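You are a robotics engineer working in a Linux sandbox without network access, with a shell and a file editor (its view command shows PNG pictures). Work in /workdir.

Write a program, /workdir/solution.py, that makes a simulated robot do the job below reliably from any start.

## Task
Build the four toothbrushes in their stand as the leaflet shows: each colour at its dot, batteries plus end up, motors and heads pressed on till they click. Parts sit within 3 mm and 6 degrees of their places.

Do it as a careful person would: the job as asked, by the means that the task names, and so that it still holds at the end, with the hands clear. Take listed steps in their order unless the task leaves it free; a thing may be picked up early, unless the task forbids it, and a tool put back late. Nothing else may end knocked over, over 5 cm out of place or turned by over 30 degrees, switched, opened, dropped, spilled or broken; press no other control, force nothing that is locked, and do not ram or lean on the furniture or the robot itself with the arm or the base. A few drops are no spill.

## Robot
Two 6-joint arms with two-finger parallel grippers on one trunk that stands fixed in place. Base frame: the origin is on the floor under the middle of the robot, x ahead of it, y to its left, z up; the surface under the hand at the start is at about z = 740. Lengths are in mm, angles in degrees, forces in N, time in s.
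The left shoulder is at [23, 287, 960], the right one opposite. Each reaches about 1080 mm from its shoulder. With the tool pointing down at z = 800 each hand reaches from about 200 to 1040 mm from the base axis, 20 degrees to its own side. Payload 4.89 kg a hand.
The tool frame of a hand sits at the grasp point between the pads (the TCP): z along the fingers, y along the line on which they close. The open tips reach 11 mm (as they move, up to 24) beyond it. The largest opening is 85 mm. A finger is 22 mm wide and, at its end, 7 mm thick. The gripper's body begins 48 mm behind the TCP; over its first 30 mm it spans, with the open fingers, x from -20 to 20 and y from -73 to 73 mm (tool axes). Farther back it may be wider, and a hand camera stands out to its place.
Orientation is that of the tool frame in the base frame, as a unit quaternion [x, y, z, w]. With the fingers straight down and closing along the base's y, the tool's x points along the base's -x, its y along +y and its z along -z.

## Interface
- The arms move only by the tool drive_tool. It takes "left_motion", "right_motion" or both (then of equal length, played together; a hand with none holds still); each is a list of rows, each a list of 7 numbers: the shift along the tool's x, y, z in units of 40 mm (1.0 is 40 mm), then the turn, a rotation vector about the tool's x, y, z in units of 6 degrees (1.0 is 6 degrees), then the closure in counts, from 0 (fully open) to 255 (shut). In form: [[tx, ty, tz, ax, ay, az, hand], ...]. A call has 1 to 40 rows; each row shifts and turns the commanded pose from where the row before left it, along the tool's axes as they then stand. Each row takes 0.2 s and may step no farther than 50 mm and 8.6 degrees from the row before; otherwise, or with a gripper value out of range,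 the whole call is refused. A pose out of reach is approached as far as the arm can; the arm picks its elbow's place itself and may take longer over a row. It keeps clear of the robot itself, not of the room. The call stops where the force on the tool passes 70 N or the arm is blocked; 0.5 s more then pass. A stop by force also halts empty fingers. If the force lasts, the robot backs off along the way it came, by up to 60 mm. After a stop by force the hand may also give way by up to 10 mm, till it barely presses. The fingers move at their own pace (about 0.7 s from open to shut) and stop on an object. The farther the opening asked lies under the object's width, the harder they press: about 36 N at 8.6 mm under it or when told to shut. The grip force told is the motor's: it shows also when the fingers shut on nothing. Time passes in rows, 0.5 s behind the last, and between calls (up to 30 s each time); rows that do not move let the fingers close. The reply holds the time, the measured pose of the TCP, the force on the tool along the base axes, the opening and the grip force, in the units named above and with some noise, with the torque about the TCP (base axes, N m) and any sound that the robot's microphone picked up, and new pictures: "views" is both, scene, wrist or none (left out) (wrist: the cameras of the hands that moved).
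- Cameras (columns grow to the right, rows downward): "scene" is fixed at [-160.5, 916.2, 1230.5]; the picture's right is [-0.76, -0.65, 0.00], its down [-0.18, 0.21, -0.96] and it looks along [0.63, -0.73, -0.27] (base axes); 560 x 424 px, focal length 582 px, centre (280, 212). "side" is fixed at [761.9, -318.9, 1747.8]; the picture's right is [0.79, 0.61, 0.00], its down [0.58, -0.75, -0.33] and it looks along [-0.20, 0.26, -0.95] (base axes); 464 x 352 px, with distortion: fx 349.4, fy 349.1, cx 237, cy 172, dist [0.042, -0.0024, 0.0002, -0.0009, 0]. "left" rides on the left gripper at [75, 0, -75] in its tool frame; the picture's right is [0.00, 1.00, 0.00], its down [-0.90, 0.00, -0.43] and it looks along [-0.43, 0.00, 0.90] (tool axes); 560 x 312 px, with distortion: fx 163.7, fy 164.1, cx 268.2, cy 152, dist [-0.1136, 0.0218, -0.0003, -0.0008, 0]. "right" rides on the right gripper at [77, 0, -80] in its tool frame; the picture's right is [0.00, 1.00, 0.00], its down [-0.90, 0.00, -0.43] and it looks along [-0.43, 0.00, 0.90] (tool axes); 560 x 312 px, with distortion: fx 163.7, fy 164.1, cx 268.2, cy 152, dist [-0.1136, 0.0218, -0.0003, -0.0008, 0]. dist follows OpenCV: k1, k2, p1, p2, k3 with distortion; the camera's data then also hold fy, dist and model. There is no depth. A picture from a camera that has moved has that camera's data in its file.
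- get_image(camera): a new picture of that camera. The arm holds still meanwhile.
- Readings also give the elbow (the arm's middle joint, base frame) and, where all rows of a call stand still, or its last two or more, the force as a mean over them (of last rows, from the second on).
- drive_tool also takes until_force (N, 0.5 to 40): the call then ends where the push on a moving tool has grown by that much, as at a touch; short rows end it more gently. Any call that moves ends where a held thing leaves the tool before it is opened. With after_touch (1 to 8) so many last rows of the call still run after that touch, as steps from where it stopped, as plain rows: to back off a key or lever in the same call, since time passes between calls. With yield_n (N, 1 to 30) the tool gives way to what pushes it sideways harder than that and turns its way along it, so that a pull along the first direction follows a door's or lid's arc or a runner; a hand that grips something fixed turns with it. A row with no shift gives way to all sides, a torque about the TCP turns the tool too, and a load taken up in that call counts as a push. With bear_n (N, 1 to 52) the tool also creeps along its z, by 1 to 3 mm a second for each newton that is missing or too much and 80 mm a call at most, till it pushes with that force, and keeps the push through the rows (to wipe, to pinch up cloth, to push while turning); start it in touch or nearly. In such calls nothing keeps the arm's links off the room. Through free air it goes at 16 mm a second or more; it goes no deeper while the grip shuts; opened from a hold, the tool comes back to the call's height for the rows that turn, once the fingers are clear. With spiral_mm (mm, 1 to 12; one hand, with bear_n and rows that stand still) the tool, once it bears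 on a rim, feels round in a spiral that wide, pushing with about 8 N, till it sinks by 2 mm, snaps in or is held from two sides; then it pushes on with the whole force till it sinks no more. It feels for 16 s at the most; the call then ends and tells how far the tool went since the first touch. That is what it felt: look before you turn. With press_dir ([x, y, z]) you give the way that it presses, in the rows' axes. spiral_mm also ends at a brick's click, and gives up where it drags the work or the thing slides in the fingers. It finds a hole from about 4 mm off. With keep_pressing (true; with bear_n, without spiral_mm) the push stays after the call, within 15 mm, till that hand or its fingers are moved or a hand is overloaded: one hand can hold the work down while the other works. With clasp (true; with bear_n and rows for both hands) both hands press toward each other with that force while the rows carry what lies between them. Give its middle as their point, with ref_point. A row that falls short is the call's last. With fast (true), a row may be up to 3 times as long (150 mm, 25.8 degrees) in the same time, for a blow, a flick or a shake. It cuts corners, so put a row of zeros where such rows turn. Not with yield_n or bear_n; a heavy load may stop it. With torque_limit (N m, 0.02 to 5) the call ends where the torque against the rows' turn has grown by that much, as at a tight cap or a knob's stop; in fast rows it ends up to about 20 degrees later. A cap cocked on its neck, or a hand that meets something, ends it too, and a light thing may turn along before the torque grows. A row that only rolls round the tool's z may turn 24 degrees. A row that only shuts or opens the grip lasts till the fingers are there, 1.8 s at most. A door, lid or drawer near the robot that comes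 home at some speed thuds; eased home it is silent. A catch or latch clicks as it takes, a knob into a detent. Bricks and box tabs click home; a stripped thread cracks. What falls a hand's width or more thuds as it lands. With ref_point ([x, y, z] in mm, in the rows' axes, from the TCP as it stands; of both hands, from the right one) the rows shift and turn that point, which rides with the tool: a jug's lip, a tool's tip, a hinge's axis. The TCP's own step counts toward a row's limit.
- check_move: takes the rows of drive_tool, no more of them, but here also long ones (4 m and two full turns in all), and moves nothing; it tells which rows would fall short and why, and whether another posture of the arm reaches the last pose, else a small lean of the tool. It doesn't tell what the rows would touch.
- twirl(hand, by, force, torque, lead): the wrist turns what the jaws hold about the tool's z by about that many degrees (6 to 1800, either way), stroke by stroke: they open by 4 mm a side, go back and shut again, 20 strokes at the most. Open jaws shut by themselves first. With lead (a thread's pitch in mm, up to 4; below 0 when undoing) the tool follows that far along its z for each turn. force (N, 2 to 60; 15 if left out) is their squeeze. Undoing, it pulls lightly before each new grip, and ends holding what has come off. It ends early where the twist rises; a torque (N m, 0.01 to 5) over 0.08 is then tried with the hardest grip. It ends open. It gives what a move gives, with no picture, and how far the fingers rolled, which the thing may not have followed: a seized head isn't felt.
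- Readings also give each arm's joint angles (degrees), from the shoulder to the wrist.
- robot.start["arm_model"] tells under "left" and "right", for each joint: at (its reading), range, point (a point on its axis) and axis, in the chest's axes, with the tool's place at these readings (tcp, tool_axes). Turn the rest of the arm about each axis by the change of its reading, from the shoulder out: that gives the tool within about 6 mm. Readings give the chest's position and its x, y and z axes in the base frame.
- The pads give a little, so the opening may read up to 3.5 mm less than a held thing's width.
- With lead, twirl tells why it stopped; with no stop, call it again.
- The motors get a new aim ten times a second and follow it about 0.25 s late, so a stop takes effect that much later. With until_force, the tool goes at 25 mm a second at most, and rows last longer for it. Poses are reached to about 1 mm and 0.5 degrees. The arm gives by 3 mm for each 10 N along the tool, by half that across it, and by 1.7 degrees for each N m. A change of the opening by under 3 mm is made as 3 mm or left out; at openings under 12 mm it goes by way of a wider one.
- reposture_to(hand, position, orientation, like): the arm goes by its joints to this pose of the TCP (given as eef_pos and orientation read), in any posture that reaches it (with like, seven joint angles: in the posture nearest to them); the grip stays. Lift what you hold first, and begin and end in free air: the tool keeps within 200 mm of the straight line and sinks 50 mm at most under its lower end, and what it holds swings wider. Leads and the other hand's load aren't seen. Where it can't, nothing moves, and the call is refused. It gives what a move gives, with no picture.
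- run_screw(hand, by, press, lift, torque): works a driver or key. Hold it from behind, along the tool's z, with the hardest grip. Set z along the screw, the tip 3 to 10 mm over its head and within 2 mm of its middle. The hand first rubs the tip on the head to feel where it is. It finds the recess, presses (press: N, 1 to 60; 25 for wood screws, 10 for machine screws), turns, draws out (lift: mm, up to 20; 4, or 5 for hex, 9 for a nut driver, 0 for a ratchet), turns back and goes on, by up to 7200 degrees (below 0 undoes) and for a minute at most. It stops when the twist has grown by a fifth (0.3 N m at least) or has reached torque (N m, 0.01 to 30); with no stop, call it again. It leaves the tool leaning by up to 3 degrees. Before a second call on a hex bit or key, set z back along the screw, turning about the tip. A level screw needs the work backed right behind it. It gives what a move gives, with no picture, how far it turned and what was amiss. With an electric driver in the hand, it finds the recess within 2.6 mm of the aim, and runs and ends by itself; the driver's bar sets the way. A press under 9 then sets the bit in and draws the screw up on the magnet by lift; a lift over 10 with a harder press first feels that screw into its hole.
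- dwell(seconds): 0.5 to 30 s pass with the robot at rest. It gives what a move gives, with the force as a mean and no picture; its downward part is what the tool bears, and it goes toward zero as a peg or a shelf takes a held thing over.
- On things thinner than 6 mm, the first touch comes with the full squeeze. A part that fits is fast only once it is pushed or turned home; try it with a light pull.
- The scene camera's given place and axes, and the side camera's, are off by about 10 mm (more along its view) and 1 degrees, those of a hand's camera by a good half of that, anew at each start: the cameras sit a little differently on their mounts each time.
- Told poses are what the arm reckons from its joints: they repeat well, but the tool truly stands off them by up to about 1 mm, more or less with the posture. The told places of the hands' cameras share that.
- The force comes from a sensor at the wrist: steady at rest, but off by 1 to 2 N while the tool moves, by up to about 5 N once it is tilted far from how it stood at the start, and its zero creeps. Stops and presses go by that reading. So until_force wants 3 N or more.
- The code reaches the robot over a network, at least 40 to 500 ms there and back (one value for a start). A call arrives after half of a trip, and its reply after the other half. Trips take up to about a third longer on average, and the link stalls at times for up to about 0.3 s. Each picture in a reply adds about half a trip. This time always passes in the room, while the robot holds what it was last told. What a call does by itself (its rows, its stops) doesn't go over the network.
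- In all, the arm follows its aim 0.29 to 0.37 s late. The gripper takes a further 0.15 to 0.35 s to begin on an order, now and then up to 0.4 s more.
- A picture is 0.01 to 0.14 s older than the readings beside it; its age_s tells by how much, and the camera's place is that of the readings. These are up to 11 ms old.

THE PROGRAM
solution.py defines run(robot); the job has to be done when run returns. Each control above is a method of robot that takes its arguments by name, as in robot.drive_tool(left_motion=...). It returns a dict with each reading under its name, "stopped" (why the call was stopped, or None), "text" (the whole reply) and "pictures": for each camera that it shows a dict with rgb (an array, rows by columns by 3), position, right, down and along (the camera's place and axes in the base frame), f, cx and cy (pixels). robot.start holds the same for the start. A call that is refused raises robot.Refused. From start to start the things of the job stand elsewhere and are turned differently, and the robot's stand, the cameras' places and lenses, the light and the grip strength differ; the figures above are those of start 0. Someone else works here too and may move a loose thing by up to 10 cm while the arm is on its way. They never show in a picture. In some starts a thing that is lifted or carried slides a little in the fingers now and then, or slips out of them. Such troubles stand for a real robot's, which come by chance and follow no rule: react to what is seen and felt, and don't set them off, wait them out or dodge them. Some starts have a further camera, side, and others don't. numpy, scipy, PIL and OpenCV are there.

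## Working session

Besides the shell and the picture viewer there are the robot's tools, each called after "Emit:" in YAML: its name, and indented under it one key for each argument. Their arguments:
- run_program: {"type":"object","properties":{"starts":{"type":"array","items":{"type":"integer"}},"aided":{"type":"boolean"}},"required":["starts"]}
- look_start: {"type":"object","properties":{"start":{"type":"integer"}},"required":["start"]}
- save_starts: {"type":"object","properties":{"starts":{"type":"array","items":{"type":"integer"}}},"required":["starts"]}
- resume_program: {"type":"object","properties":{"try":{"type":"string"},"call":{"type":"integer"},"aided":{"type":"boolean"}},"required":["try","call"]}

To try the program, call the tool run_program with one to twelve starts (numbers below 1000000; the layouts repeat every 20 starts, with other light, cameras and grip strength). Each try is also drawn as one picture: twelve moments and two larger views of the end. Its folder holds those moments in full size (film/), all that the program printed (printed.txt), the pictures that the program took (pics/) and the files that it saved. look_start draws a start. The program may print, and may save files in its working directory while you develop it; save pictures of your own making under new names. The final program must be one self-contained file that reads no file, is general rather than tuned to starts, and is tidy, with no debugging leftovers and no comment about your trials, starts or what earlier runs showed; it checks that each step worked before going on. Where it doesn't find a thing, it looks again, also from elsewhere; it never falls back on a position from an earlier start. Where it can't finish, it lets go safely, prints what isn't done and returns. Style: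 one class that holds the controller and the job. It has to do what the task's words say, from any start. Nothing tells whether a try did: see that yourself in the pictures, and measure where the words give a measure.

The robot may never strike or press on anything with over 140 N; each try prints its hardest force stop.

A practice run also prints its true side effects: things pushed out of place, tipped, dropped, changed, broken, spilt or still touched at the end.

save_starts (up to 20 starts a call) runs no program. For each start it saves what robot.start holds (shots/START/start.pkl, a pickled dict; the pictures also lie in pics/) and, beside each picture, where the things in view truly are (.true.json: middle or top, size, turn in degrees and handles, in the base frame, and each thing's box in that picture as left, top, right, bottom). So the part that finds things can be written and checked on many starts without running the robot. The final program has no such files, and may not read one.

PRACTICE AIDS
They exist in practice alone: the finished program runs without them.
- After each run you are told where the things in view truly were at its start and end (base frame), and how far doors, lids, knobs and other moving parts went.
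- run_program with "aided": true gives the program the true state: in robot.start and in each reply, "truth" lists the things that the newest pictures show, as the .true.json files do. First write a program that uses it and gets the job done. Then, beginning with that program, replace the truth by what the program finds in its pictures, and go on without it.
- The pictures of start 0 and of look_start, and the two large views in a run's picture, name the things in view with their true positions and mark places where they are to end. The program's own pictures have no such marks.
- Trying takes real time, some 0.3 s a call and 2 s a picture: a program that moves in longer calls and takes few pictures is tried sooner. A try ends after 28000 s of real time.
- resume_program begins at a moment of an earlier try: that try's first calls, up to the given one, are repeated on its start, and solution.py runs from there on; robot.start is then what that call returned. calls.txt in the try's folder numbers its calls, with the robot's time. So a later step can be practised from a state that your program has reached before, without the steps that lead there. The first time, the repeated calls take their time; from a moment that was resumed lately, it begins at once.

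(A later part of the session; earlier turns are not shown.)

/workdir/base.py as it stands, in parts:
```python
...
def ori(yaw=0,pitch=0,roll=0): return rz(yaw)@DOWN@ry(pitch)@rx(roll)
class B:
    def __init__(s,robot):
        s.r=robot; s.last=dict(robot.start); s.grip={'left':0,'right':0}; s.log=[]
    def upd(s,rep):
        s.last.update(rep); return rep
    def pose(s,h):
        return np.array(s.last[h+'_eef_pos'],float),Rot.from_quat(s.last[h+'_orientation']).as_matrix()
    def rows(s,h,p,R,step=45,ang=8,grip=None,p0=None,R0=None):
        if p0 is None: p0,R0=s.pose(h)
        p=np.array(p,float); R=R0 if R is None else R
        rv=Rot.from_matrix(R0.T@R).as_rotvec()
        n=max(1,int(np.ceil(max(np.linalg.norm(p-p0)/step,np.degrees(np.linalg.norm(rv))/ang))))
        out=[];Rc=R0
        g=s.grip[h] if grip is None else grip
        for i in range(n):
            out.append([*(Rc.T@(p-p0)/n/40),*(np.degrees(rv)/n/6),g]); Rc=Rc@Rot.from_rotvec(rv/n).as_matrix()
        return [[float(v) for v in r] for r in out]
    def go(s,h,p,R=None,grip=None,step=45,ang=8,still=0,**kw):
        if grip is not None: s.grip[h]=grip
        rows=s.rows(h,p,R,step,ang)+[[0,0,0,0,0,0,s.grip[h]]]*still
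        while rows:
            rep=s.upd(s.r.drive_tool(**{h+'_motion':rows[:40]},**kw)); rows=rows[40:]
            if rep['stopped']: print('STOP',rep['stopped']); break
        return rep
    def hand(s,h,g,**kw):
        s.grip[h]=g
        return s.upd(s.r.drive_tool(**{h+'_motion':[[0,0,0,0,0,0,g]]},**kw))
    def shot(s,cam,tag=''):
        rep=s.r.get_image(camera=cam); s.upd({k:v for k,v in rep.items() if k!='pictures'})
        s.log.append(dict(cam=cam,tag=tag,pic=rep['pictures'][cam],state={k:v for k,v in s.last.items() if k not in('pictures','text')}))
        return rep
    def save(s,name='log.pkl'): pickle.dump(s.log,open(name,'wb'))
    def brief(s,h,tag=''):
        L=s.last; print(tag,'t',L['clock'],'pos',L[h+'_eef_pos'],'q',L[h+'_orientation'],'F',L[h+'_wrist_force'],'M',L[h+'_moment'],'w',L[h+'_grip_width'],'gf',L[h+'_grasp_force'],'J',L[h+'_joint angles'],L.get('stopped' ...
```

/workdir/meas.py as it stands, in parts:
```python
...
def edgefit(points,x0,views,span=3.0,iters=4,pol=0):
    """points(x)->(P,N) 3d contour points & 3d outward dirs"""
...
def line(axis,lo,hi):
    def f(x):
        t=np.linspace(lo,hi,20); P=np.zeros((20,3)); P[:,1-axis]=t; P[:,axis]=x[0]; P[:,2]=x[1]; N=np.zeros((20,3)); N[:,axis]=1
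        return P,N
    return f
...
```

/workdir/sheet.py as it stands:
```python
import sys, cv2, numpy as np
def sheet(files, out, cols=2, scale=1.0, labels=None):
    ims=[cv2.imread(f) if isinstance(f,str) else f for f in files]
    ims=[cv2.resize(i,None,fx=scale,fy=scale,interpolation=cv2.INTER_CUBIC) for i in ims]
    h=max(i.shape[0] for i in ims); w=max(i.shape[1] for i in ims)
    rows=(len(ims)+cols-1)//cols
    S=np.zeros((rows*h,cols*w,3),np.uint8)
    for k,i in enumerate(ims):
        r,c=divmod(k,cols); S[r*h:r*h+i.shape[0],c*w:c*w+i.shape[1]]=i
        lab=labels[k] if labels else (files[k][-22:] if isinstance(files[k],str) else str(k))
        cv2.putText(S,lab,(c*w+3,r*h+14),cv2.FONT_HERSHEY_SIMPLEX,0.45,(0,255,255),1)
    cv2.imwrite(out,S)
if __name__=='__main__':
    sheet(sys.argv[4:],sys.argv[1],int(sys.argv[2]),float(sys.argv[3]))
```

View /workdir/v/a.png

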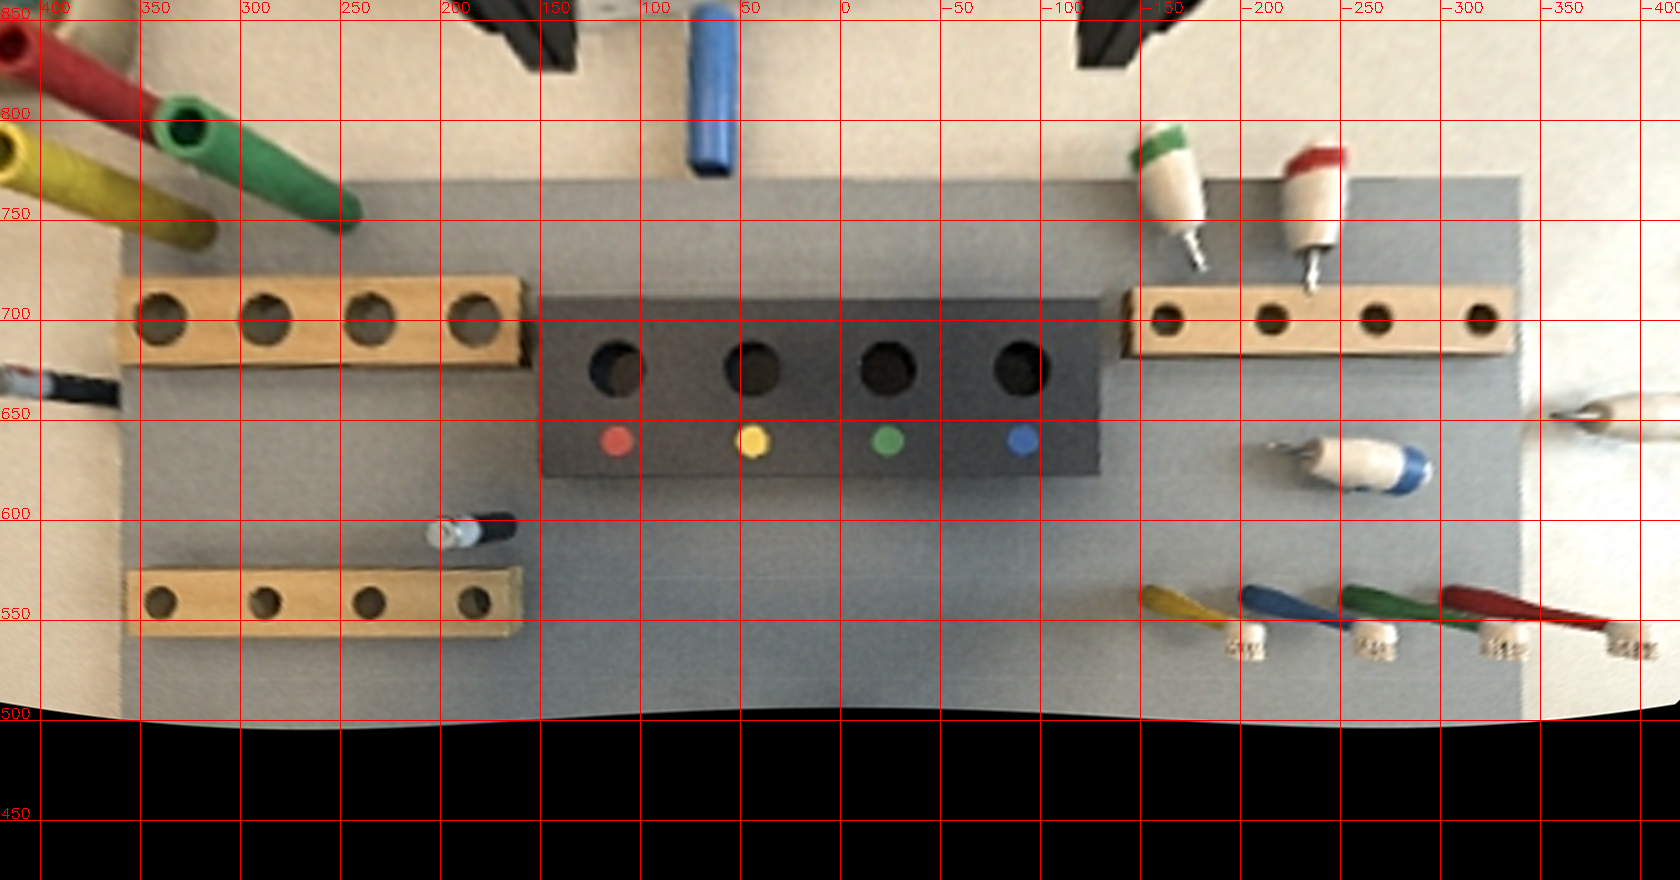

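```bash
cd /workdir; cat > m2.py <<'E'
from meas import *
W=[v for v in vs if v.name!='scene']
for n,f,x0 in [('stand far',line(0,-100,120),[708,785]),('stand near',line(0,-100,120),[621,785]),('stand left',line(1,630,700),[134,785]),('stand right',line(1,630,700),[-116,785]),
 ('board far',line(0,-130,30),[771,752]),('board near',line(0,-300,300),[470,752]),('board left',line(1,480,640),[360,752]),('board right',line(1,480,620),[-340,752]),
 ('mrack far',line(0,-320,-140),[713,768]),('mrack near',line(0,-320,-140),[680,768]),('mrack r',line(1,684,710),[-322,768]),
 ('brack far',line(0,160,330),[717,768]),('brack near',line(0,160,330),[675,768]),('brack l',line(1,680,712),[345,768]),
 ('crack far',line(0,160,330),[578,768]),('crack near',line(0,160,330),[545,768]),('crack l',line(1,548,575),[341,768])]:
    print(n,edgefit(f,x0,W))
for j in range(4): print('m',edgefit(circ,[696,-155-50*j,768,7.5],W),'b',edgefit(circ,[696,175+50*j,768,12.5],W),'c',edgefit(circ,[561,175+50*j,768,7.5],W))
# leaflet corners
for v in W:
    pass
E
python3 m2.py
cat > exp3.py <<'E'
def run(robot):
    b=B(robot); t=time.time()
    b.go('right',[480,-450,1104])
    h='left'
    H=lambda j:np.array([669.3,99.55-60.1*j])
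    def inspect(tag):
        # show the held thing to the other hand's camera
        b.go(h,[560,40,960],ori(-90,0),still=1); b.shot(h,tag)
        for z in (-20,10):
            b.go('right',[560,-30,930+z],ori(90,-35),still=1); b.shot('right',tag)
        b.go('right',[500,-300,1000],ori())
    # green barrel
    b.go(h,[753,249,900],ori(90),grip=120)
    b.go(h,[753,249,822],still=1); b.brief(h,'at'); b.shot(h,'pre')
    b.hand(h,255); b.brief(h,'grip'); b.shot(h,'grip')
    b.go(h,[753,249,930],still=1); b.brief(h,'lift'); b.shot(h,'held')
    b.go(h,[*H(2),880],ori(),still=1); b.shot(h,'over')
    for dx,dy in [(3,0),(2,0),(1.5,0),(1,0),(0,1.5),(0,0)]:
        b.go(h,[*(H(2)+[dx,dy]),861],ori(),still=1)
        r=b.go(h,[*(H(2)+[dx,dy]),815 if dx==dy==0 else 845],ori(),until_force=5,step=3); b.brief(h,f'ins {dx},{dy}')
    print(r['text'])
    b.hand(h,120); b.brief(h,'rel'); b.go(h,[*H(2),920],still=1); b.shot(h,'after')
    # battery
    b.go(h,[495,-2,920],grip=150); b.go(h,[495,-2,812],still=1); b.shot(h,'pre'); b.hand(h,255); b.brief(h,'grip'); b.shot(h,'grip')
    b.go(h,[495,-2,920],still=1);b.shot(h,'held')
    b.go(h,[*H(2),920],still=1); b.shot(h,'over')
    for dx,dy in [(3,0),(2,0),(1.5,0),(1,0),(0,1.5),(0,0)]:
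        b.go(h,[*(H(2)+[dx,dy]),902],ori(),still=1)
        r=b.go(h,[*(H(2)+[dx,dy]),850 if dx==dy==0 else 880],ori(),until_force=5,step=3); b.brief(h,f'ins {dx},{dy}')
    r=b.hand(h,150); print(r['text']); b.go(h,[*(H(2)+[60,0]),880],still=1); b.shot(h,'after')
    b.shot('scene')
    b.save(); print('real',time.time()-t)
E
cat base.py exp3.py > solution.py
```

```text
stand far (array([711.53, 773.76]), 229, np.float64(0.4))
stand near (array([621.31, 785.62]), 551, np.float64(0.25))
stand left (array([134.51, 786.21]), 338, np.float64(0.5))
stand right (array([-115.77,  784.99]), 434, np.float64(0.26))
board far (array([771.69, 751.  ]), 454, np.float64(0.25))
board near (array([471.28, 751.22]), 111, np.float64(0.51))
board left (array([359.67, 752.02]), 141, np.float64(0.26))
board right (array([-338.06,  754.06]), 169, np.float64(0.26))
mrack far (array([711.72, 767.5 ]), 348, np.float64(0.25))
mrack near (array([680.58, 766.23]), 368, np.float64(0.21))
mrack r (array([-333.64,  757.69]), 276, np.float64(0.31))
brack far (array([715.69, 770.1 ]), 323, np.float64(0.39))
brack near (array([674.98, 768.19]), 351, np.float64(0.29))
brack l (array([345.57, 766.2 ]), 224, np.float64(0.28))
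crack far (array([577.12, 765.98]), 236, np.float64(0.19))
crack near (array([545.49, 765.85]), 189, np.float64(0.23))
crack l (array([340.39, 766.17]), 135, np.float64(0.22))
m (array([ 696.48, -155.81,  765.55,    7.73]), 672, np.float64(0.25)) b (array([696.16, 174.66, 765.68,  12.86]), 656, np.float64(0.28)) c (array([561.15, 174.76, 765.95,   7.92]), 387, np.float64(0.25))
m (array([ 696.49, -205.75,  765.88,    7.72]), 630, np.float64(0.25)) b (array([696.18, 224.76, 765.85,  12.78]), 602, np.float64(0.27)) c (array([561.14, 224.72, 765.97,   7.85]), 366, np.float64(0.26))
m (array([ 696.39, -255.21,  766.43,    7.75]), 594, np.float64(0.25)) b (array([696.19, 274.62, 766.08,  12.77]), 557, np.float64(0.25)) c (array([561.04, 274.85, 765.57,   7.79]), 322, np.float64(0.26))
m (array([ 696.39, -304.84,  766.54,    7.65]), 524, np.float64(0.26)) b (array([696.14, 324.99, 765.77,  12.84]), 498, np.float64(0.29)) c (array([561.18, 324.93, 765.64,   7.86]), 282, np.float64(0.33))
```

Emit:
run_program:
  starts: [0]

```text
start 0: the program ran to its end; ended at 71 s after 50 calls; force stops 0; side effects: none; picture: runs/004_start0/film.png
truly, at the start (base frame, mm): toothbrush barrel middle [793.0, 332.0, 777.0], turned -97.0 degrees; toothbrush battery middle [597.0, 168.0, 777.0], turned 175.0 degrees; toothbrush barrel middle [744.0, 321.0, 789.0], turned -111.0 degrees; toothbrush battery middle [495.0, -2.0, 777.0], turned -163.0 degrees; toothbrush barrel middle [753.0, 249.0, 789.0], turned 158.0 degrees; toothbrush battery middle [664.0, 373.0, 765.0], turned 137.0 degrees; toothbrush barrel middle [811.0, 64.0, 752.0], turned 89.0 degrees; toothbrush battery middle [491.0, 66.0, 777.0], turned 94.0 degrees; red banded motor middle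 [744.0, -225.0, 766.0], turned -5.0 degrees; brush head middle [559.0, -305.0, 790.0], turned -90.0 degrees; yellow banded motor middle [651.0, -392.0, 752.0], turned 90.0 degrees; brush head middle [559.0, -155.0, 790.0], turned -90.0 degrees; green banded motor middle [754.0, -160.0, 764.0], turned 113.0 degrees; brush head middle [559.0, -255.0, 790.0], turned -90.0 degrees; blue banded motor middle [629.0, -241.0, 764.0], turned -8.0 degrees; brush head middle [559.0, -205.0, 790.0], turned -90.0 degrees
truly, at the end (base frame, mm): toothbrush barrel middle [793.0, 332.0, 777.0], turned -97.0 degrees; toothbrush battery middle [597.0, 168.0, 777.0], turned 175.0 degrees; toothbrush barrel middle [744.0, 321.0, 789.0], turned -111.0 degrees; toothbrush battery middle [669.0, -20.0, 799.0], turned -165.0 degrees; toothbrush barrel middle [669.0, -20.0, 797.0], turned 73.0 degrees; toothbrush battery middle [664.0, 373.0, 765.0], turned 137.0 degrees; toothbrush barrel middle [811.0, 64.0, 752.0], turned 89.0 degrees; toothbrush battery middle [491.0, 66.0, 777.0], turned 94.0 degrees; red banded motor middle [744.0, -226.0, 766.0], turned -71.0 degrees; brush head middle [559.0, -305.0, 790.0], turned -90.0 degrees; yellow banded motor middle [651.0, -392.0, 752.0], turned 90.0 degrees; brush head middle [559.0, -155.0, 790.0], turned -90.0 degrees; green banded motor middle [755.0, -160.0, 764.0], turned 109.0 degrees; brush head middle [559.0, -255.0, 790.0], turned -90.0 degrees; blue banded motor middle [629.0, -241.0, 764.0], turned -8.0 degrees; brush head middle [559.0, -205.0, 790.0], turned -90.0 degrees
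 q [0.0, 1.0, 0.002, 0.001] F [0.0, -0.1, 1.1] M [0.04, -0.02, -0.01] w 13.9 gf 35.4 J [25.6, 40.8, 0.0, 70.9, 111.7, 90.3, 25.7] stopped in row 6 (left hand): the force on the tool changed by as much as was asked; the commanded pose now lies on the row's line, as far along as the tool got
ins 1.5,0 t 55.4 pos [670.2, -21.1, 880.0] q [0.0, 1.0, -0.001, -0.003] F [-0.2, -0.1, 0.0] M [0.02, -0.03, 0.03] w 13.9 gf 35.9 J [25.5, 41.6, 0.0, 71.8, 113.2, 89.8, 25.6] None
STOP stopped in row 5 (left hand): the force on the tool changed by as much as was asked; the commanded pose now lies on the row's line, as far along as the tool got
ins 1,0 t 58.5 pos [670.6, -20.6, 894.8] q [0.0, 1.0, -0.002, 0.005] F [0.1, -0.1, 0.2] M [0.01, 0.01, 0.0] w 13.9 gf 35.5 J [25.6, 40.4, 0.0, 71.8, 112.8, 90.0, 25.6] stopped in row 5 (left hand): the force on the tool changed by as much as was asked; the commanded pose now lies on the row's line, as far along as the tool got
ins 0,1.5 t 62.1 pos [670.4, -18.7, 879.0] q [0.0, 1.0, -0.002, -0.002] F [-0.3, 0.4, -0.3] M [-0.05, -0.03, 0.01] w 13.9 gf 35.8 J [25.3, 41.4, 0.0, 72.3, 113.6, 89.8, 25.4] None
STOP stopped in row 18 (left hand): the force on the tool changed by as much as was asked; the commanded pose now lies on the row's line, as far along as the tool got
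ins 0,0 t 67.6 pos [668.7, -20.3, 859.4] q [0.0, 1.0, 0.002, 0.002] F [-0.2, 0.1, 0.0] M [0.0, -0.04, 0.01] w 13.9 gf 36.0 J [25.7, 42.5, 0.0, 73.6, 116.1, 90.3, 25.7] stopped in row 18 (left hand): the force on the tool changed by as much as was asked; the commanded pose now lies on the row's line, as far along as the tool got
clock: 69.1
left_eef_pos: [668.7, -20.3, 859.3]
left_orientation: [0.0, 1.0, 0.002, 0.002]
left_wrist_force: [-0.3, 0.2, 0.0]
left_mean force: [-0.36, 0.2, 0.12]
left_moment: [-0.01, -0.03, 0.02]
left_grip_width: 34.8
left_grasp_force: 0.0
left_joint angles: [25.7, 42.5, 0.0, 73.6, 116.1, 90.2, 25.7]
left_elbow: [316.1, 288.8, 1273.1]
right_eef_pos: [479.7, -449.4, 1103.7]
right_orientation: [0.0, 1.0, 0.0, 0.0]
right_wrist_force: [0.4, 1.4, -0.7]
right_mean force: [0.5, 1.46, -0.63]
right_moment: [-0.2, 0.06, 0.0]
right_grip_width: 85.3
right_grasp_force: 0.0
right_joint angles: [-22.6, -12.5, 0.0, 106.8, 94.3, 90.0, -22.6]
right_elbow: [-22.1, -377.9, 1374.9]
left joints allow a turn about the tool's z of: [200.0, -150.0]
chest position: [-0.1, -0.2, 960.0]
chest axes: [[1.0, 0.0, 0.0], [0.0, 1.0, 0.0], [0.0, 0.0, 1.0]]
real 163.15228414535522
```

```bash
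cd /workdir; grep -v "^left_\|^right_\|^chest\|^STOP" runs/004_start0/printed.txt | sed 's/J \[.*\] //; s/stopped in row.*/STOP/' ; python3 sheet.py v/a.png 3 1 $(ls runs/004_start0/pics/*.png | grep -v /000)
```

```text
at t 6.2 pos [752.1, 248.3, 822.0] q [-0.707, 0.707, 0.0, 0.001] F [-0.5, -0.2, 0.0] M [0.03, -0.07, 0.01] w 45.2 gf 0.1 None
grip t 8.1 pos [752.1, 248.3, 822.3] q [0.708, -0.706, 0.0, -0.001] F [-0.2, 0.0, 0.0] M [0.01, -0.05, 0.0] w 23.2 gf 35.9 None
lift t 10.2 pos [753.7, 249.5, 929.9] q [0.708, -0.706, 0.0, -0.001] F [-0.2, -0.2, -0.7] M [0.02, -0.01, -0.01] w 23.2 gf 35.5 None
ins 3,0 t 17.2 pos [672.4, -20.4, 856.3] q [-0.001, 1.0, 0.0, -0.002] F [0.3, 0.3, 0.9] M [-0.05, 0.04, 0.01] w 23.2 gf 36.0 STOP
ins 2,0 t 20.2 pos [671.2, -21.0, 856.1] q [0.003, 1.0, 0.001, 0.003] F [-0.2, 0.5, 0.2] M [-0.05, -0.04, 0.01] w 23.2 gf 35.7 STOP
ins 1.5,0 t 23.2 pos [670.0, -20.4, 853.6] q [-0.002, 1.0, 0.0, -0.005] F [-1.9, -0.8, 1.2] M [-0.1, 0.19, 0.0] w 23.2 gf 35.9 STOP
ins 1,0 t 26.1 pos [671.4, -20.9, 856.2] q [0.0, 1.0, -0.001, 0.002] F [-0.3, 0.6, 1.4] M [-0.05, -0.04, 0.02] w 23.2 gf 36.2 STOP
ins 0,1.5 t 29.5 pos [669.3, -19.1, 845.6] q [0.0, 1.0, 0.0, -0.002] F [-4.2, 0.9, 1.3] M [-0.01, 0.13, 0.02] w 23.2 gf 35.8 None
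ins 0,0 t 32.5 pos [668.9, -20.2, 853.2] q [0.0, 1.0, 0.0, 0.001] F [-0.6, 1.4, -0.9] M [0.0, 0.11, 0.0] w 23.2 gf 35.9 STOP
clock: 32.5
left joints allow a turn about the tool's z of: [200.0, -150.0]
STOP
rel t 33.9 pos [669.4, -20.4, 853.9] q [0.0, 1.0, -0.001, 0.002] F [0.2, 0.9, 0.2] M [-0.12, 0.03, 0.01] w 45.2 gf 0.2 None
grip t 41.0 pos [494.7, -2.2, 811.9] q [0.0, 1.0, -0.001, 0.002] F [-0.1, 0.3, 0.1] M [-0.07, -0.03, 0.03] w 13.9 gf 35.8 None
ins 3,0 t 48.6 pos [672.6, -21.2, 894.7] q [0.0, 1.0, -0.001, 0.002] F [0.0, 0.3, 1.2] M [-0.07, -0.04, 0.01] w 13.9 gf 36.1 STOP
ins 2,0 t 51.7 pos [671.5, -20.8, 894.5] q [0.0, 1.0, 0.002, 0.001] F [0.0, -0.1, 1.1] M [0.04, -0.02, -0.01] w 13.9 gf 35.4 STOP
ins 1.5,0 t 55.4 pos [670.2, -21.1, 880.0] q [0.0, 1.0, -0.001, -0.003] F [-0.2, -0.1, 0.0] M [0.02, -0.03, 0.03] w 13.9 gf 35.9 None
ins 1,0 t 58.5 pos [670.6, -20.6, 894.8] q [0.0, 1.0, -0.002, 0.005] F [0.1, -0.1, 0.2] M [0.01, 0.01, 0.0] w 13.9 gf 35.5 STOP
ins 0,1.5 t 62.1 pos [670.4, -18.7, 879.0] q [0.0, 1.0, -0.002, -0.002] F [-0.3, 0.4, -0.3] M [-0.05, -0.03, 0.01] w 13.9 gf 35.8 None
ins 0,0 t 67.6 pos [668.7, -20.3, 859.4] q [0.0, 1.0, 0.002, 0.002] F [-0.2, 0.1, 0.0] M [0.0, -0.04, 0.01] w 13.9 gf 36.0 STOP
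clock: 69.1
left joints allow a turn about the tool's z of: [200.0, -150.0]
real 163.15228414535522
```

View /workdir/v/a.png

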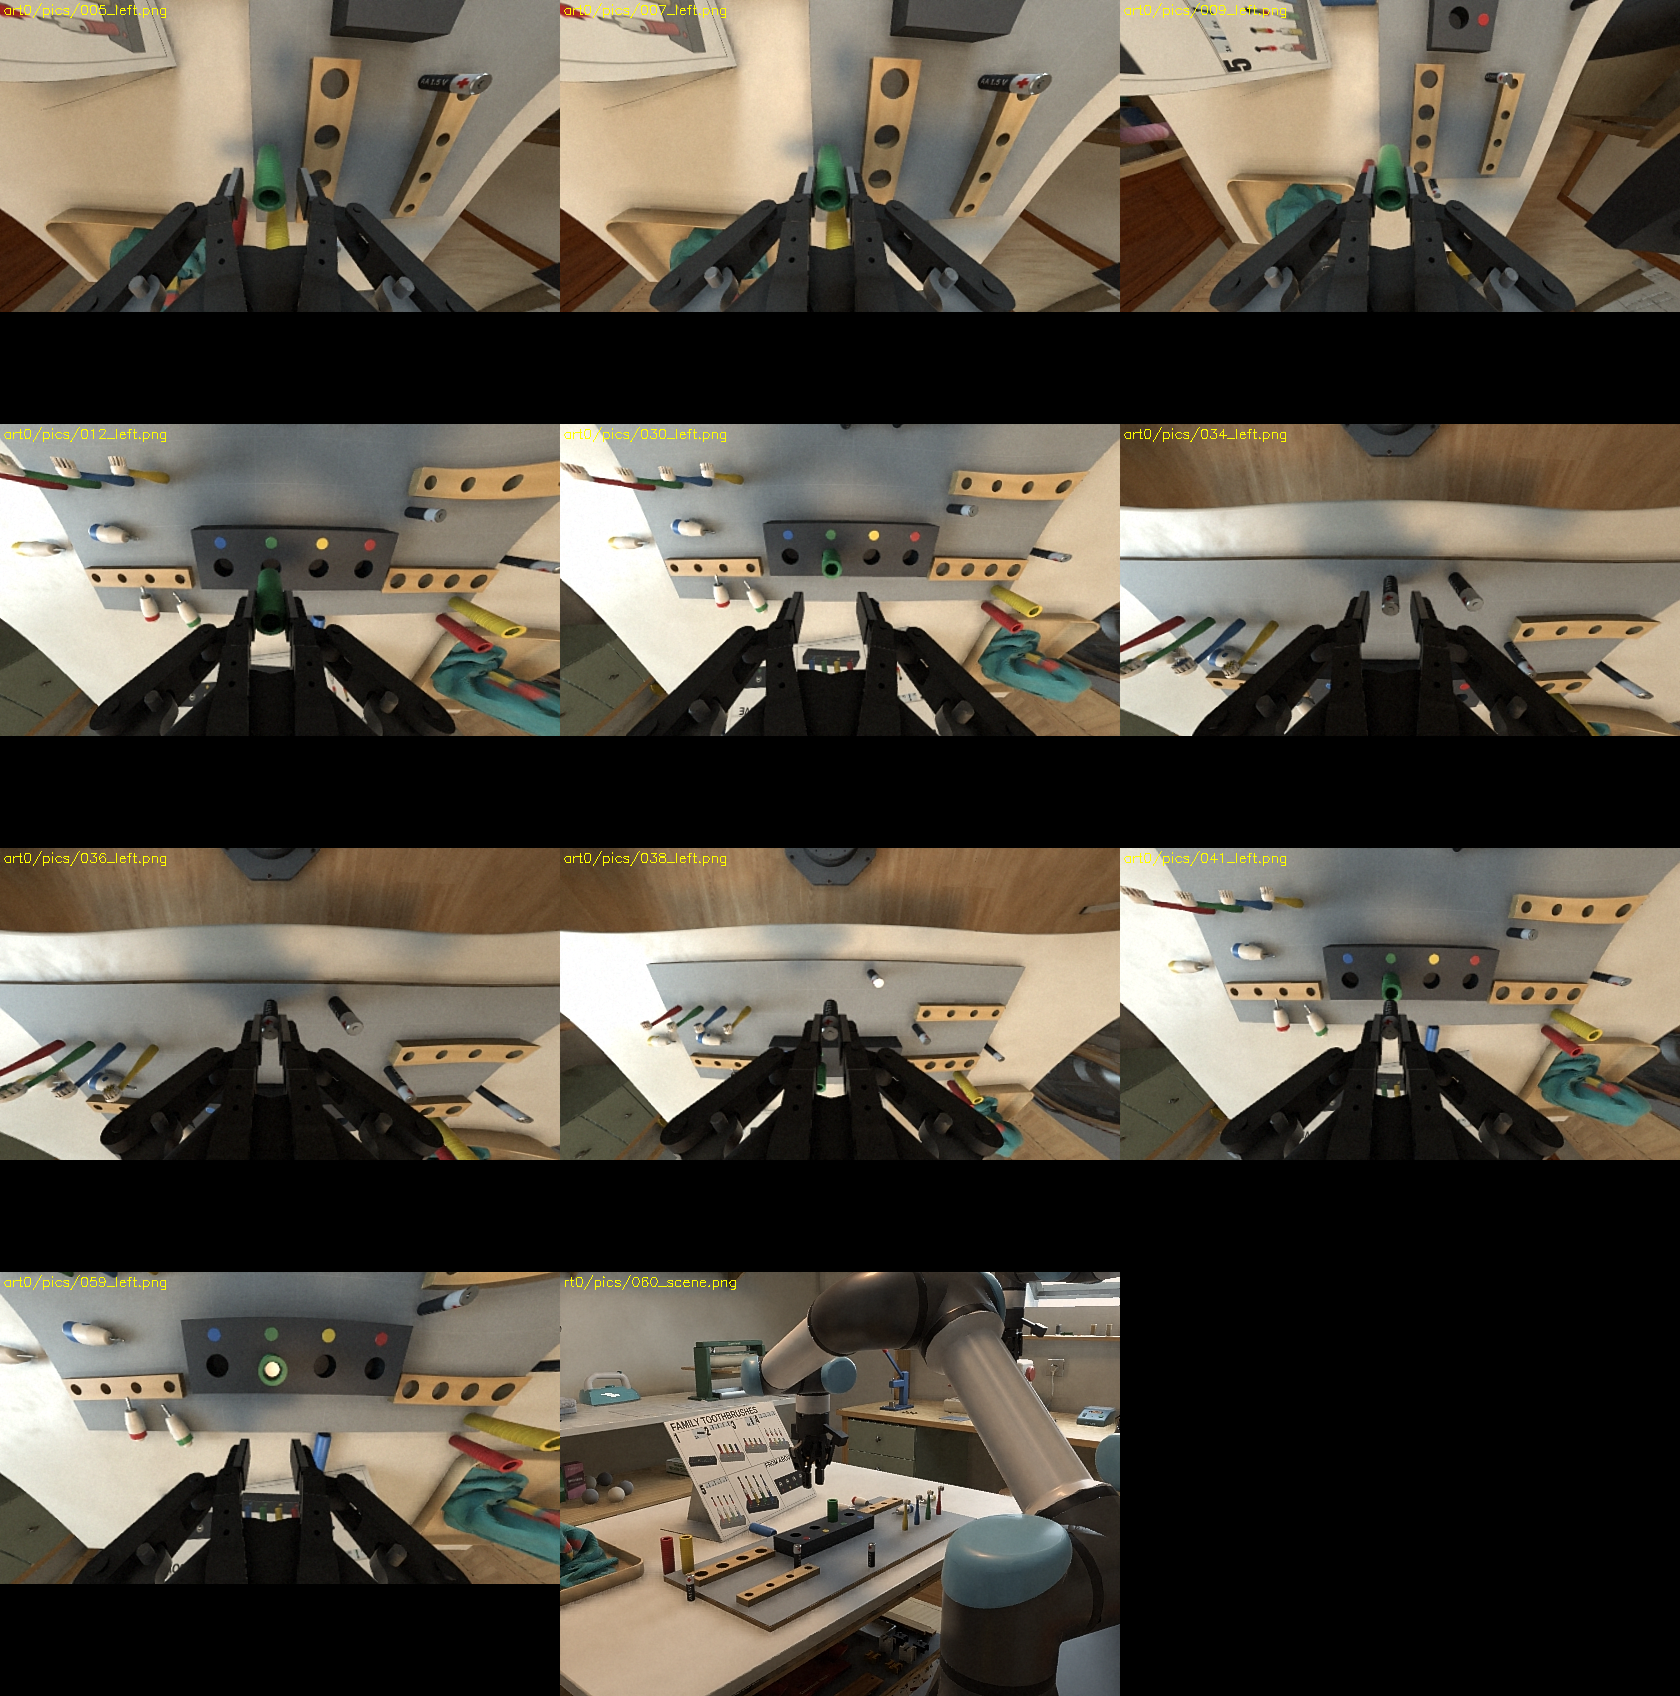

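```bash
cd /workdir
python3 - <<'E'
s=open('base.py').read()
s=s.replace("s.log=[]","s.log=[]; s.cmd={h:s.pose(h) for h in ('left','right')}")
s=s.replace("if p0 is None: p0,R0=s.pose(h)","if p0 is None: p0,R0=s.cmd[h]")
s=s.replace("""        while rows:""","""        p0,R0=s.cmd[h]; s.cmd[h]=(np.array(p,float),R0 if R is None else R)
        while rows:""")
s=s.replace("""if rep['stopped']: print('STOP',rep['stopped']); break""","""if rep['stopped']:
                d=s.cmd[h][0]-p0; d/=max(1e-9,np.linalg.norm(d)); s.cmd[h]=(p0+d*((s.pose(h)[0]-p0)@d),s.cmd[h][1]); break""")
s=s[:s.index("    def brief")]+'''    def brief(s,h,tag=''):
        L=s.last; p,R=s.pose(h); c,Rc=s.cmd[h]
        print(tag,'t',L['clock'],'pos',L[h+'_eef_pos'],'err',(p-c).round(1),np.degrees(Rot.from_matrix(R@Rc.T).as_rotvec()).round(1),'F',L[h+'_wrist_force'],'w',L[h+'_grip_width'],L[h+'_grasp_force'],(L.get('stopped') or '')[:60])
    def extra(s,rep):
        print('   >>',{k:v for k,v in rep.items() if not k.startswith(('left_','right_','chest','text','pictures','truth','clock','left joints','right joints'))})
    def aimcam(s,h,C,R,d,lift=0.26):
        look=R@np.array([-np.sin(lift),0,np.cos(lift)]); return np.array(C,float)-look*d-R@np.array([75,0,-75])
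'''
open('base.py','w').write(s)
E
cat > exp4.py <<'E'
def run(robot):
    b=B(robot); t=time.time()
    b.go('right',[480,-520,1104])
    h='left'; rng=np.random.default_rng(0)
    for k in range(4):
        p=np.array([600,100,920])+rng.uniform(-80,80,3)*[1,1,.3]
        b.go(h,p,ori(rng.uniform(-60,60))); b.brief(h,'big')
        b.go(h,p,still=2); b.brief(h,' wait')
        b.go(h,p,still=4); b.brief(h,' wait')
        b.go(h,p-[0,0,20],step=10); b.brief(h,' down')
        for i in range(3):
            b.go(h,b.cmd[h][0]+[.4,0,0]); b.brief(h,'  +.4x')
    b.go(h,[700,60,930],ori(0))
    for yaw,pitch,C,d in [(0,30,[785,64,752],95),(180,0,[850,64,752],150),(-90,25,[811,64,752],90)][:1]:
        R=ori(yaw,pitch); b.go(h,b.aimcam(h,C,R,d),R,still=1); b.brief(h,'barrel'); b.shot(h,'barrel')
    b.go(h,[790,64,900],ori(0)); b.go(h,[790,64,790],ori(0),still=1); b.shot(h,'barrel')
    b.go(h,[790,64,900]); b.go(h,[600,100,950],ori(0))
    h='right'
    b.go(h,[680,-300,920],ori(0,30)); 
    for C in ([651,-395,752],):
      for pitch,d,l in ((40,60,.6),(30,75,.4)):
        R=ori(0,pitch); b.go(h,b.aimcam(h,C,R,d,l),R,still=1); b.brief(h,'motor'); b.shot(h,'motor')
    b.go(h,[680,-300,920],ori(0,30)); 
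    R=ori(0,40); b.go(h,b.aimcam(h,[629,-241,764],R,62,.6),R,still=1); b.brief(h,'motor'); b.shot(h,'motor')
    b.go(h,[680,-300,920],ori(0,0)); 
    # heads seen from the front and the side
    for yaw,pitch,C in [(0,-35,[561,-230,790]),(90,-35,[561,-305,790]),(45,-35,[561,-305,790])]:
        R=ori(yaw,pitch); p=b.aimcam(h,C,R,85,.2); b.go(h,p+[0,0,50],R); b.go(h,p,R,still=1); b.brief(h,'head'); b.shot(h,'head'); b.go(h,p+[0,0,50],R)
    b.save(); print('real',time.time()-t)
E
cat base.py exp4.py > solution.py; python3 - <<'E'
from base import *
for yaw,pitch,C,d,l in [(0,30,[785,64,752],95,.26),(0,40,[651,-395,752],60,.6),(0,30,[651,-395,752],75,.4),(0,40,[629,-241,764],62,.6),(0,-35,[561,-230,790],85,.2),(90,-35,[561,-305,790],85,.2)]:
    R=ori(yaw,pitch); p=B.aimcam(None,0,C,R,d,l); print(p.round(),(p+R@[75,0,-75]).round(),R[:,2].round(2))
E
```

```text
[837.  64. 741.] [810.  64. 844.] [-0.5   0.   -0.87]
[ 666. -395.  706.] [ 657. -395.  812.] [-0.64  0.   -0.77]
[ 688. -395.  724.] [ 660. -395.  826.] [-0.5   0.   -0.87]
[ 644. -241.  720.] [ 635. -241.  826.] [-0.64  0.   -0.77]
[ 604. -230.  830.] [ 499. -230.  849.] [ 0.57  0.   -0.82]
[ 561. -262.  830.] [ 561. -367.  849.] [ 0.    0.57 -0.82]
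```

```bash
cd /workdir; cat > exp4.py <<'E'
def run(robot):
    b=B(robot); t=time.time()
    b.go('right',[480,-520,1104])
    h='left'; rng=np.random.default_rng(0)
    H=lambda j:np.array([669.3,99.55-60.1*j])
    for k in range(3):
        p=np.array([600,100,920])+rng.uniform(-80,80,3)*[1,1,.3]
        b.go(h,p,ori(rng.uniform(-60,60))); b.brief(h,'big')
        b.go(h,p,still=4); b.brief(h,' wait')
        b.go(h,p-[0,0,20],step=10); b.brief(h,' down')
        for i in range(3):
            b.go(h,b.cmd[h][0]+[.4,0,0]); b.brief(h,'  +.4x')
    b.go(h,[790,64,900],ori(0)); b.go(h,[815,64,790],ori(0,-25),still=1); b.shot(h,'barrel')
    b.go(h,[790,64,900],ori(0))
    def spiral(n,mm=4):
        r=b.upd(robot.drive_tool(**{h+'_motion':[[0,0,0,0,0,0,b.grip[h]]]*3},bear_n=n,spiral_mm=mm)); b.brief(h,'spiral'); b.extra(r)
        p=b.cmd[h][0]; b.go(h,p); b.brief(h,'after'); b.cmd[h]=b.pose(h)
    b.go(h,[744,321,900],ori(45),grip=120)
    b.go(h,[744,321,826],still=1); b.hand(h,255); b.go(h,[744,321,930])
    b.go(h,[*(H(1)+[2,1]),880],ori()); b.go(h,[*(H(1)+[2,1]),863]); b.brief(h,'over'); spiral(8)
    b.hand(h,120); b.go(h,[*H(1),920])
    b.go(h,[495,-2,920],grip=150); b.go(h,[495,-2,812],still=1); b.hand(h,255); b.go(h,[495,-2,920])
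    b.go(h,[*(H(1)+[-1,2]),920]); b.go(h,[*(H(1)+[-1,2]),898]); b.brief(h,'over'); spiral(6)
    b.hand(h,150); b.go(h,[*H(1),920]); b.go(h,[500,400,1000])
    h='right'
    R=ori(90,50); G=np.array([651,-408.5,756.5]); p=G-12*R[:,2]
    b.go(h,[651,-400,900],R,grip=120); b.go(h,p-40*R[:,2],still=1); b.shot(h,'pre'); b.go(h,p,step=15,still=1); b.brief(h,'at'); b.shot(h,'pre')
    b.hand(h,255); b.brief(h,'grip'); b.shot(h,'grip'); b.go(h,p+[0,0,130],still=1); b.shot(h,'held')
    R2=ori(0,-40); foot=np.array([651,-428.5,752]); rel=R.T@(foot-p); p2=np.array([575,-70,752])-R2@rel
    b.go(h,p2+[0,-100,140],R2); b.go(h,p2+[0,0,140],R2); b.go(h,p2+[0,0,8],R2,still=1); b.shot(h,'place')
    b.go(h,p2-[0,0,5],until_force=3,step=2); b.brief(h,'down'); b.hand(h,120); b.brief(h,'open'); b.shot(h,'placed')
    b.go(h,b.cmd[h][0]-50*R2[:,2]+[0,0,20],still=1); b.shot(h,'placed'); b.go(h,b.cmd[h][0]+[0,0,80]); b.shot('scene')
    b.save(); print('real',time.time()-t)
E
cat base.py exp4.py > solution.py
```

```text
(no output)
```

Emit:
run_program:
  starts: [0]

```text
start 0: the program ran to its end; ended at 133 s after 64 calls; force stops 0; side effects: none; picture: runs/005_start0/film.png
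truly, at the start (base frame, mm): toothbrush barrel middle [793.0, 332.0, 777.0], turned -97.0 degrees; toothbrush battery middle [597.0, 168.0, 777.0], turned 175.0 degrees; toothbrush barrel middle [744.0, 321.0, 789.0], turned -111.0 degrees; toothbrush battery middle [495.0, -2.0, 777.0], turned -163.0 degrees; toothbrush barrel middle [753.0, 249.0, 789.0], turned 158.0 degrees; toothbrush battery middle [664.0, 373.0, 765.0], turned 137.0 degrees; toothbrush barrel middle [811.0, 64.0, 752.0], turned 89.0 degrees; toothbrush battery middle [491.0, 66.0, 777.0], turned 94.0 degrees; red banded motor middle [744.0, -225.0, 766.0], turned -5.0 degrees; brush head middle [559.0, -305.0, 790.0], turned -90.0 degrees; yellow banded motor middle [651.0, -392.0, 752.0], turned 90.0 degrees; brush head middle [559.0, -155.0, 790.0], turned -90.0 degrees; green banded motor middle [754.0, -160.0, 764.0], turned 113.0 degrees; brush head middle [559.0, -255.0, 790.0], turned -90.0 degrees; blue banded motor middle [629.0, -241.0, 764.0], turned -8.0 degrees; brush head middle [559.0, -205.0, 790.0], turned -90.0 degrees
truly, at the end (base frame, mm): toothbrush barrel middle [793.0, 332.0, 777.0], turned -97.0 degrees; toothbrush battery middle [597.0, 168.0, 777.0], turned 175.0 degrees; toothbrush barrel middle [669.0, 40.0, 797.0], turned -147.0 degrees; toothbrush battery middle [670.0, 40.0, 799.0], turned -153.0 degrees; toothbrush barrel middle [753.0, 249.0, 789.0], turned 158.0 degrees; toothbrush battery middle [664.0, 373.0, 765.0], turned 137.0 degrees; toothbrush barrel middle [811.0, 64.0, 752.0], turned 89.0 degrees; toothbrush battery middle [491.0, 66.0, 777.0], turned 94.0 degrees; red banded motor middle [744.0, -226.0, 766.0], turned -71.0 degrees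; brush head middle [559.0, -305.0, 790.0], turned -90.0 degrees; yellow banded motor middle [576.0, -70.0, 788.0], turned 180.0 degrees; brush head middle [559.0, -155.0, 790.0], turned -90.0 degrees; green banded motor middle [755.0, -160.0, 764.0], turned 113.0 degrees; brush head middle [559.0, -255.0, 790.0], turned -90.0 degrees; blue banded motor middle [629.0, -241.0, 764.0], turned -8.0 degrees; brush head middle [559.0, -205.0, 790.0], turned -90.0 degrees
650.0, 166.5, 925.0] err [-0.1  0.5 -0.1] [-0.2  0.1  0. ] F [0.7, 0.5, -0.5] w 85.3 0.1 
 down t 16.6 pos [650.2, 166.2, 905.3] err [0.1 0.2 0.2] [-0.2  0.1  0. ] F [-0.1, 0.3, -0.5] w 85.3 0.0 
  +.4x t 17.6 pos [650.2, 166.2, 905.3] err [-0.3  0.2  0.2] [-0.2  0.1  0. ] F [-0.1, 0.4, -0.6] w 85.3 0.0 
  +.4x t 18.7 pos [651.1, 166.7, 904.5] err [ 0.2  0.7 -0.6] [-0.2  0.1  0. ] F [-0.2, -0.2, -0.2] w 85.3 0.0 
  +.4x t 19.8 pos [651.6, 166.1, 904.4] err [ 0.3  0.1 -0.7] [-0.2  0.1  0. ] F [-0.6, 0.4, -0.1] w 85.3 0.0 
big t 22.8 pos [606.6, 169.3, 934.5] err [-0.4 -0.3 -0.7] [ 0.2 -0.1 -0.1] F [0.2, 0.3, -0.1] w 85.3 0.0 
 wait t 24.7 pos [607.1, 169.8, 934.2] err [ 0.1  0.2 -1. ] [ 0.2 -0.1 -0.1] F [0.3, 0.3, 0.0] w 85.3 0.1 
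 down t 25.9 pos [607.0, 170.0, 914.5] err [ 0.   0.4 -0.7] [ 0.2 -0.1 -0.1] F [0.2, 0.2, 0.6] w 85.3 0.0 
  +.4x t 26.9 pos [607.1, 170.0, 914.6] err [-0.3  0.4 -0.6] [ 0.2 -0.1 -0.1] F [0.2, 0.2, 0.4] w 85.3 0.1 
  +.4x t 27.9 pos [607.1, 170.0, 914.6] err [-0.7  0.4 -0.6] [ 0.2 -0.1 -0.1] F [0.2, 0.1, 0.3] w 85.3 0.0 
  +.4x t 29.0 pos [608.9, 169.7, 914.8] err [ 0.7  0.1 -0.4] [ 0.2 -0.1 -0.1] F [0.0, 0.6, -0.2] w 85.3 0.1 
over t 46.0 pos [671.2, 40.8, 862.6] err [-0.1  0.4 -0.4] [0.  0.  0.1] F [0.0, 0.5, 0.4] w 23.5 35.4 
spiral t 65.8 pos [667.9, 40.9, 832.4] err [ -3.4   0.5 -30.6] [-0.2 -0.3 -2.4] F [-2.4, 1.4, 11.9] w 23.2 36.1 
   >> {'stopped': None, 'the left tool went since the first touch': [-3.1, 0.2, -1.3]}
after t 66.9 pos [668.1, 41.0, 832.4] err [ -3.2   0.6 -30.6] [-0.2 -0.5 -2.4] F [-1.8, 1.4, 11.7] w 23.2 35.7 
over t 79.3 pos [667.8, 41.6, 894.0] err [-0.5  0.2 -4. ] [-0.  -0.2  0.1] F [-0.2, 0.5, 0.2] w 13.9 36.3 
spiral t 99.4 pos [668.9, 39.3, 859.1] err [  0.6  -2.1 -38.9] [ 0.2 -0.3  2.2] F [-0.3, 1.7, 6.1] w 13.9 35.9 
   >> {'stopped': None, 'the left tool went since the first touch': [0.1, -1.8, 0.0]}
after t 100.5 pos [668.9, 39.2, 859.0] err [  0.6  -2.2 -39. ] [ 0.2 -0.3  2.2] F [-0.1, 1.6, 6.3] w 13.9 36.5 
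at t 113.5 pos [651.2, -399.3, 764.3] err [0.2 0.  0.1] [0.2 0.1 0. ] F [1.7, 1.3, -3.2] w 45.2 0.2 
grip t 115.5 pos [651.2, -399.1, 764.4] err [0.2 0.2 0.2] [ 0.1 -0.   0.2] F [1.6, 0.8, -3.2] w 24.1 36.1 
down t 127.4 pos [563.4, -69.8, 781.4] err [0.6 0.2 0. ] [0.1 0.  0. ] F [1.0, 1.0, -1.3] w 24.1 35.5 stopped in row 7 (right hand): the force on the tool changed
open t 129.0 pos [563.4, -69.8, 781.4] err [0.6 0.2 0. ] [0.1 0.  0. ] F [1.3, 1.1, -1.0] w 45.5 0.1 
real 278.4845552444458
```

```bash
cd /workdir; head -8 runs/005_start0/printed.txt; python3 - <<'E'
import glob,cv2
from sheet import sheet
fs=[f for f in sorted(glob.glob('runs/005_start0/pics/*.png')) if '/000' not in f and 'scene' not in f]
sheet([cv2.imread(f)[20:230,150:390] for f in fs],'v/a.png',4,1.8,labels=[f[-13:] for f in fs])
E
```

```text
big t 4.4 pos [621.7, 63.9, 897.8] err [-0.2  0.7 -0.2] [0.2 0.3 0. ] F [-0.1, 0.3, 0.2] w 85.3 0.1 
 wait t 6.2 pos [621.7, 64.0, 897.7] err [-0.2  0.8 -0.3] [0.1 0.2 0.1] F [0.2, 0.6, 0.2] w 85.3 0.1 
 down t 7.4 pos [621.9, 63.8, 877.4] err [-0.   0.6 -0.6] [0.1 0.2 0.1] F [-0.2, 0.6, 0.4] w 85.3 0.1 
  +.4x t 8.4 pos [622.5, 63.2, 877.3] err [ 0.2  0.  -0.7] [0.1 0.2 0.1] F [-0.1, 0.5, -0.2] w 85.3 0.0 
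  +.4x t 9.4 pos [622.5, 63.2, 877.3] err [-0.2  0.  -0.7] [0.1 0.2 0.1] F [-0.1, 0.6, -0.1] w 85.3 0.0 
  +.4x t 10.5 pos [622.5, 63.2, 877.3] err [-0.6  0.  -0.7] [0.1 0.2 0.1] F [0.1, 0.6, -0.2] w 85.3 0.0 
big t 13.5 pos [650.0, 166.5, 925.0] err [-0.1  0.5 -0.1] [-0.1  0.1  0.1] F [0.5, 0.2, 0.1] w 85.3 0.0 
 wait t 15.3 pos [650.0, 166.5, 925.0] err [-0.1  0.5 -0.1] [-0.2  0.1  0. ] F [0.7, 0.5, -0.5] w 85.3 0.1 
```

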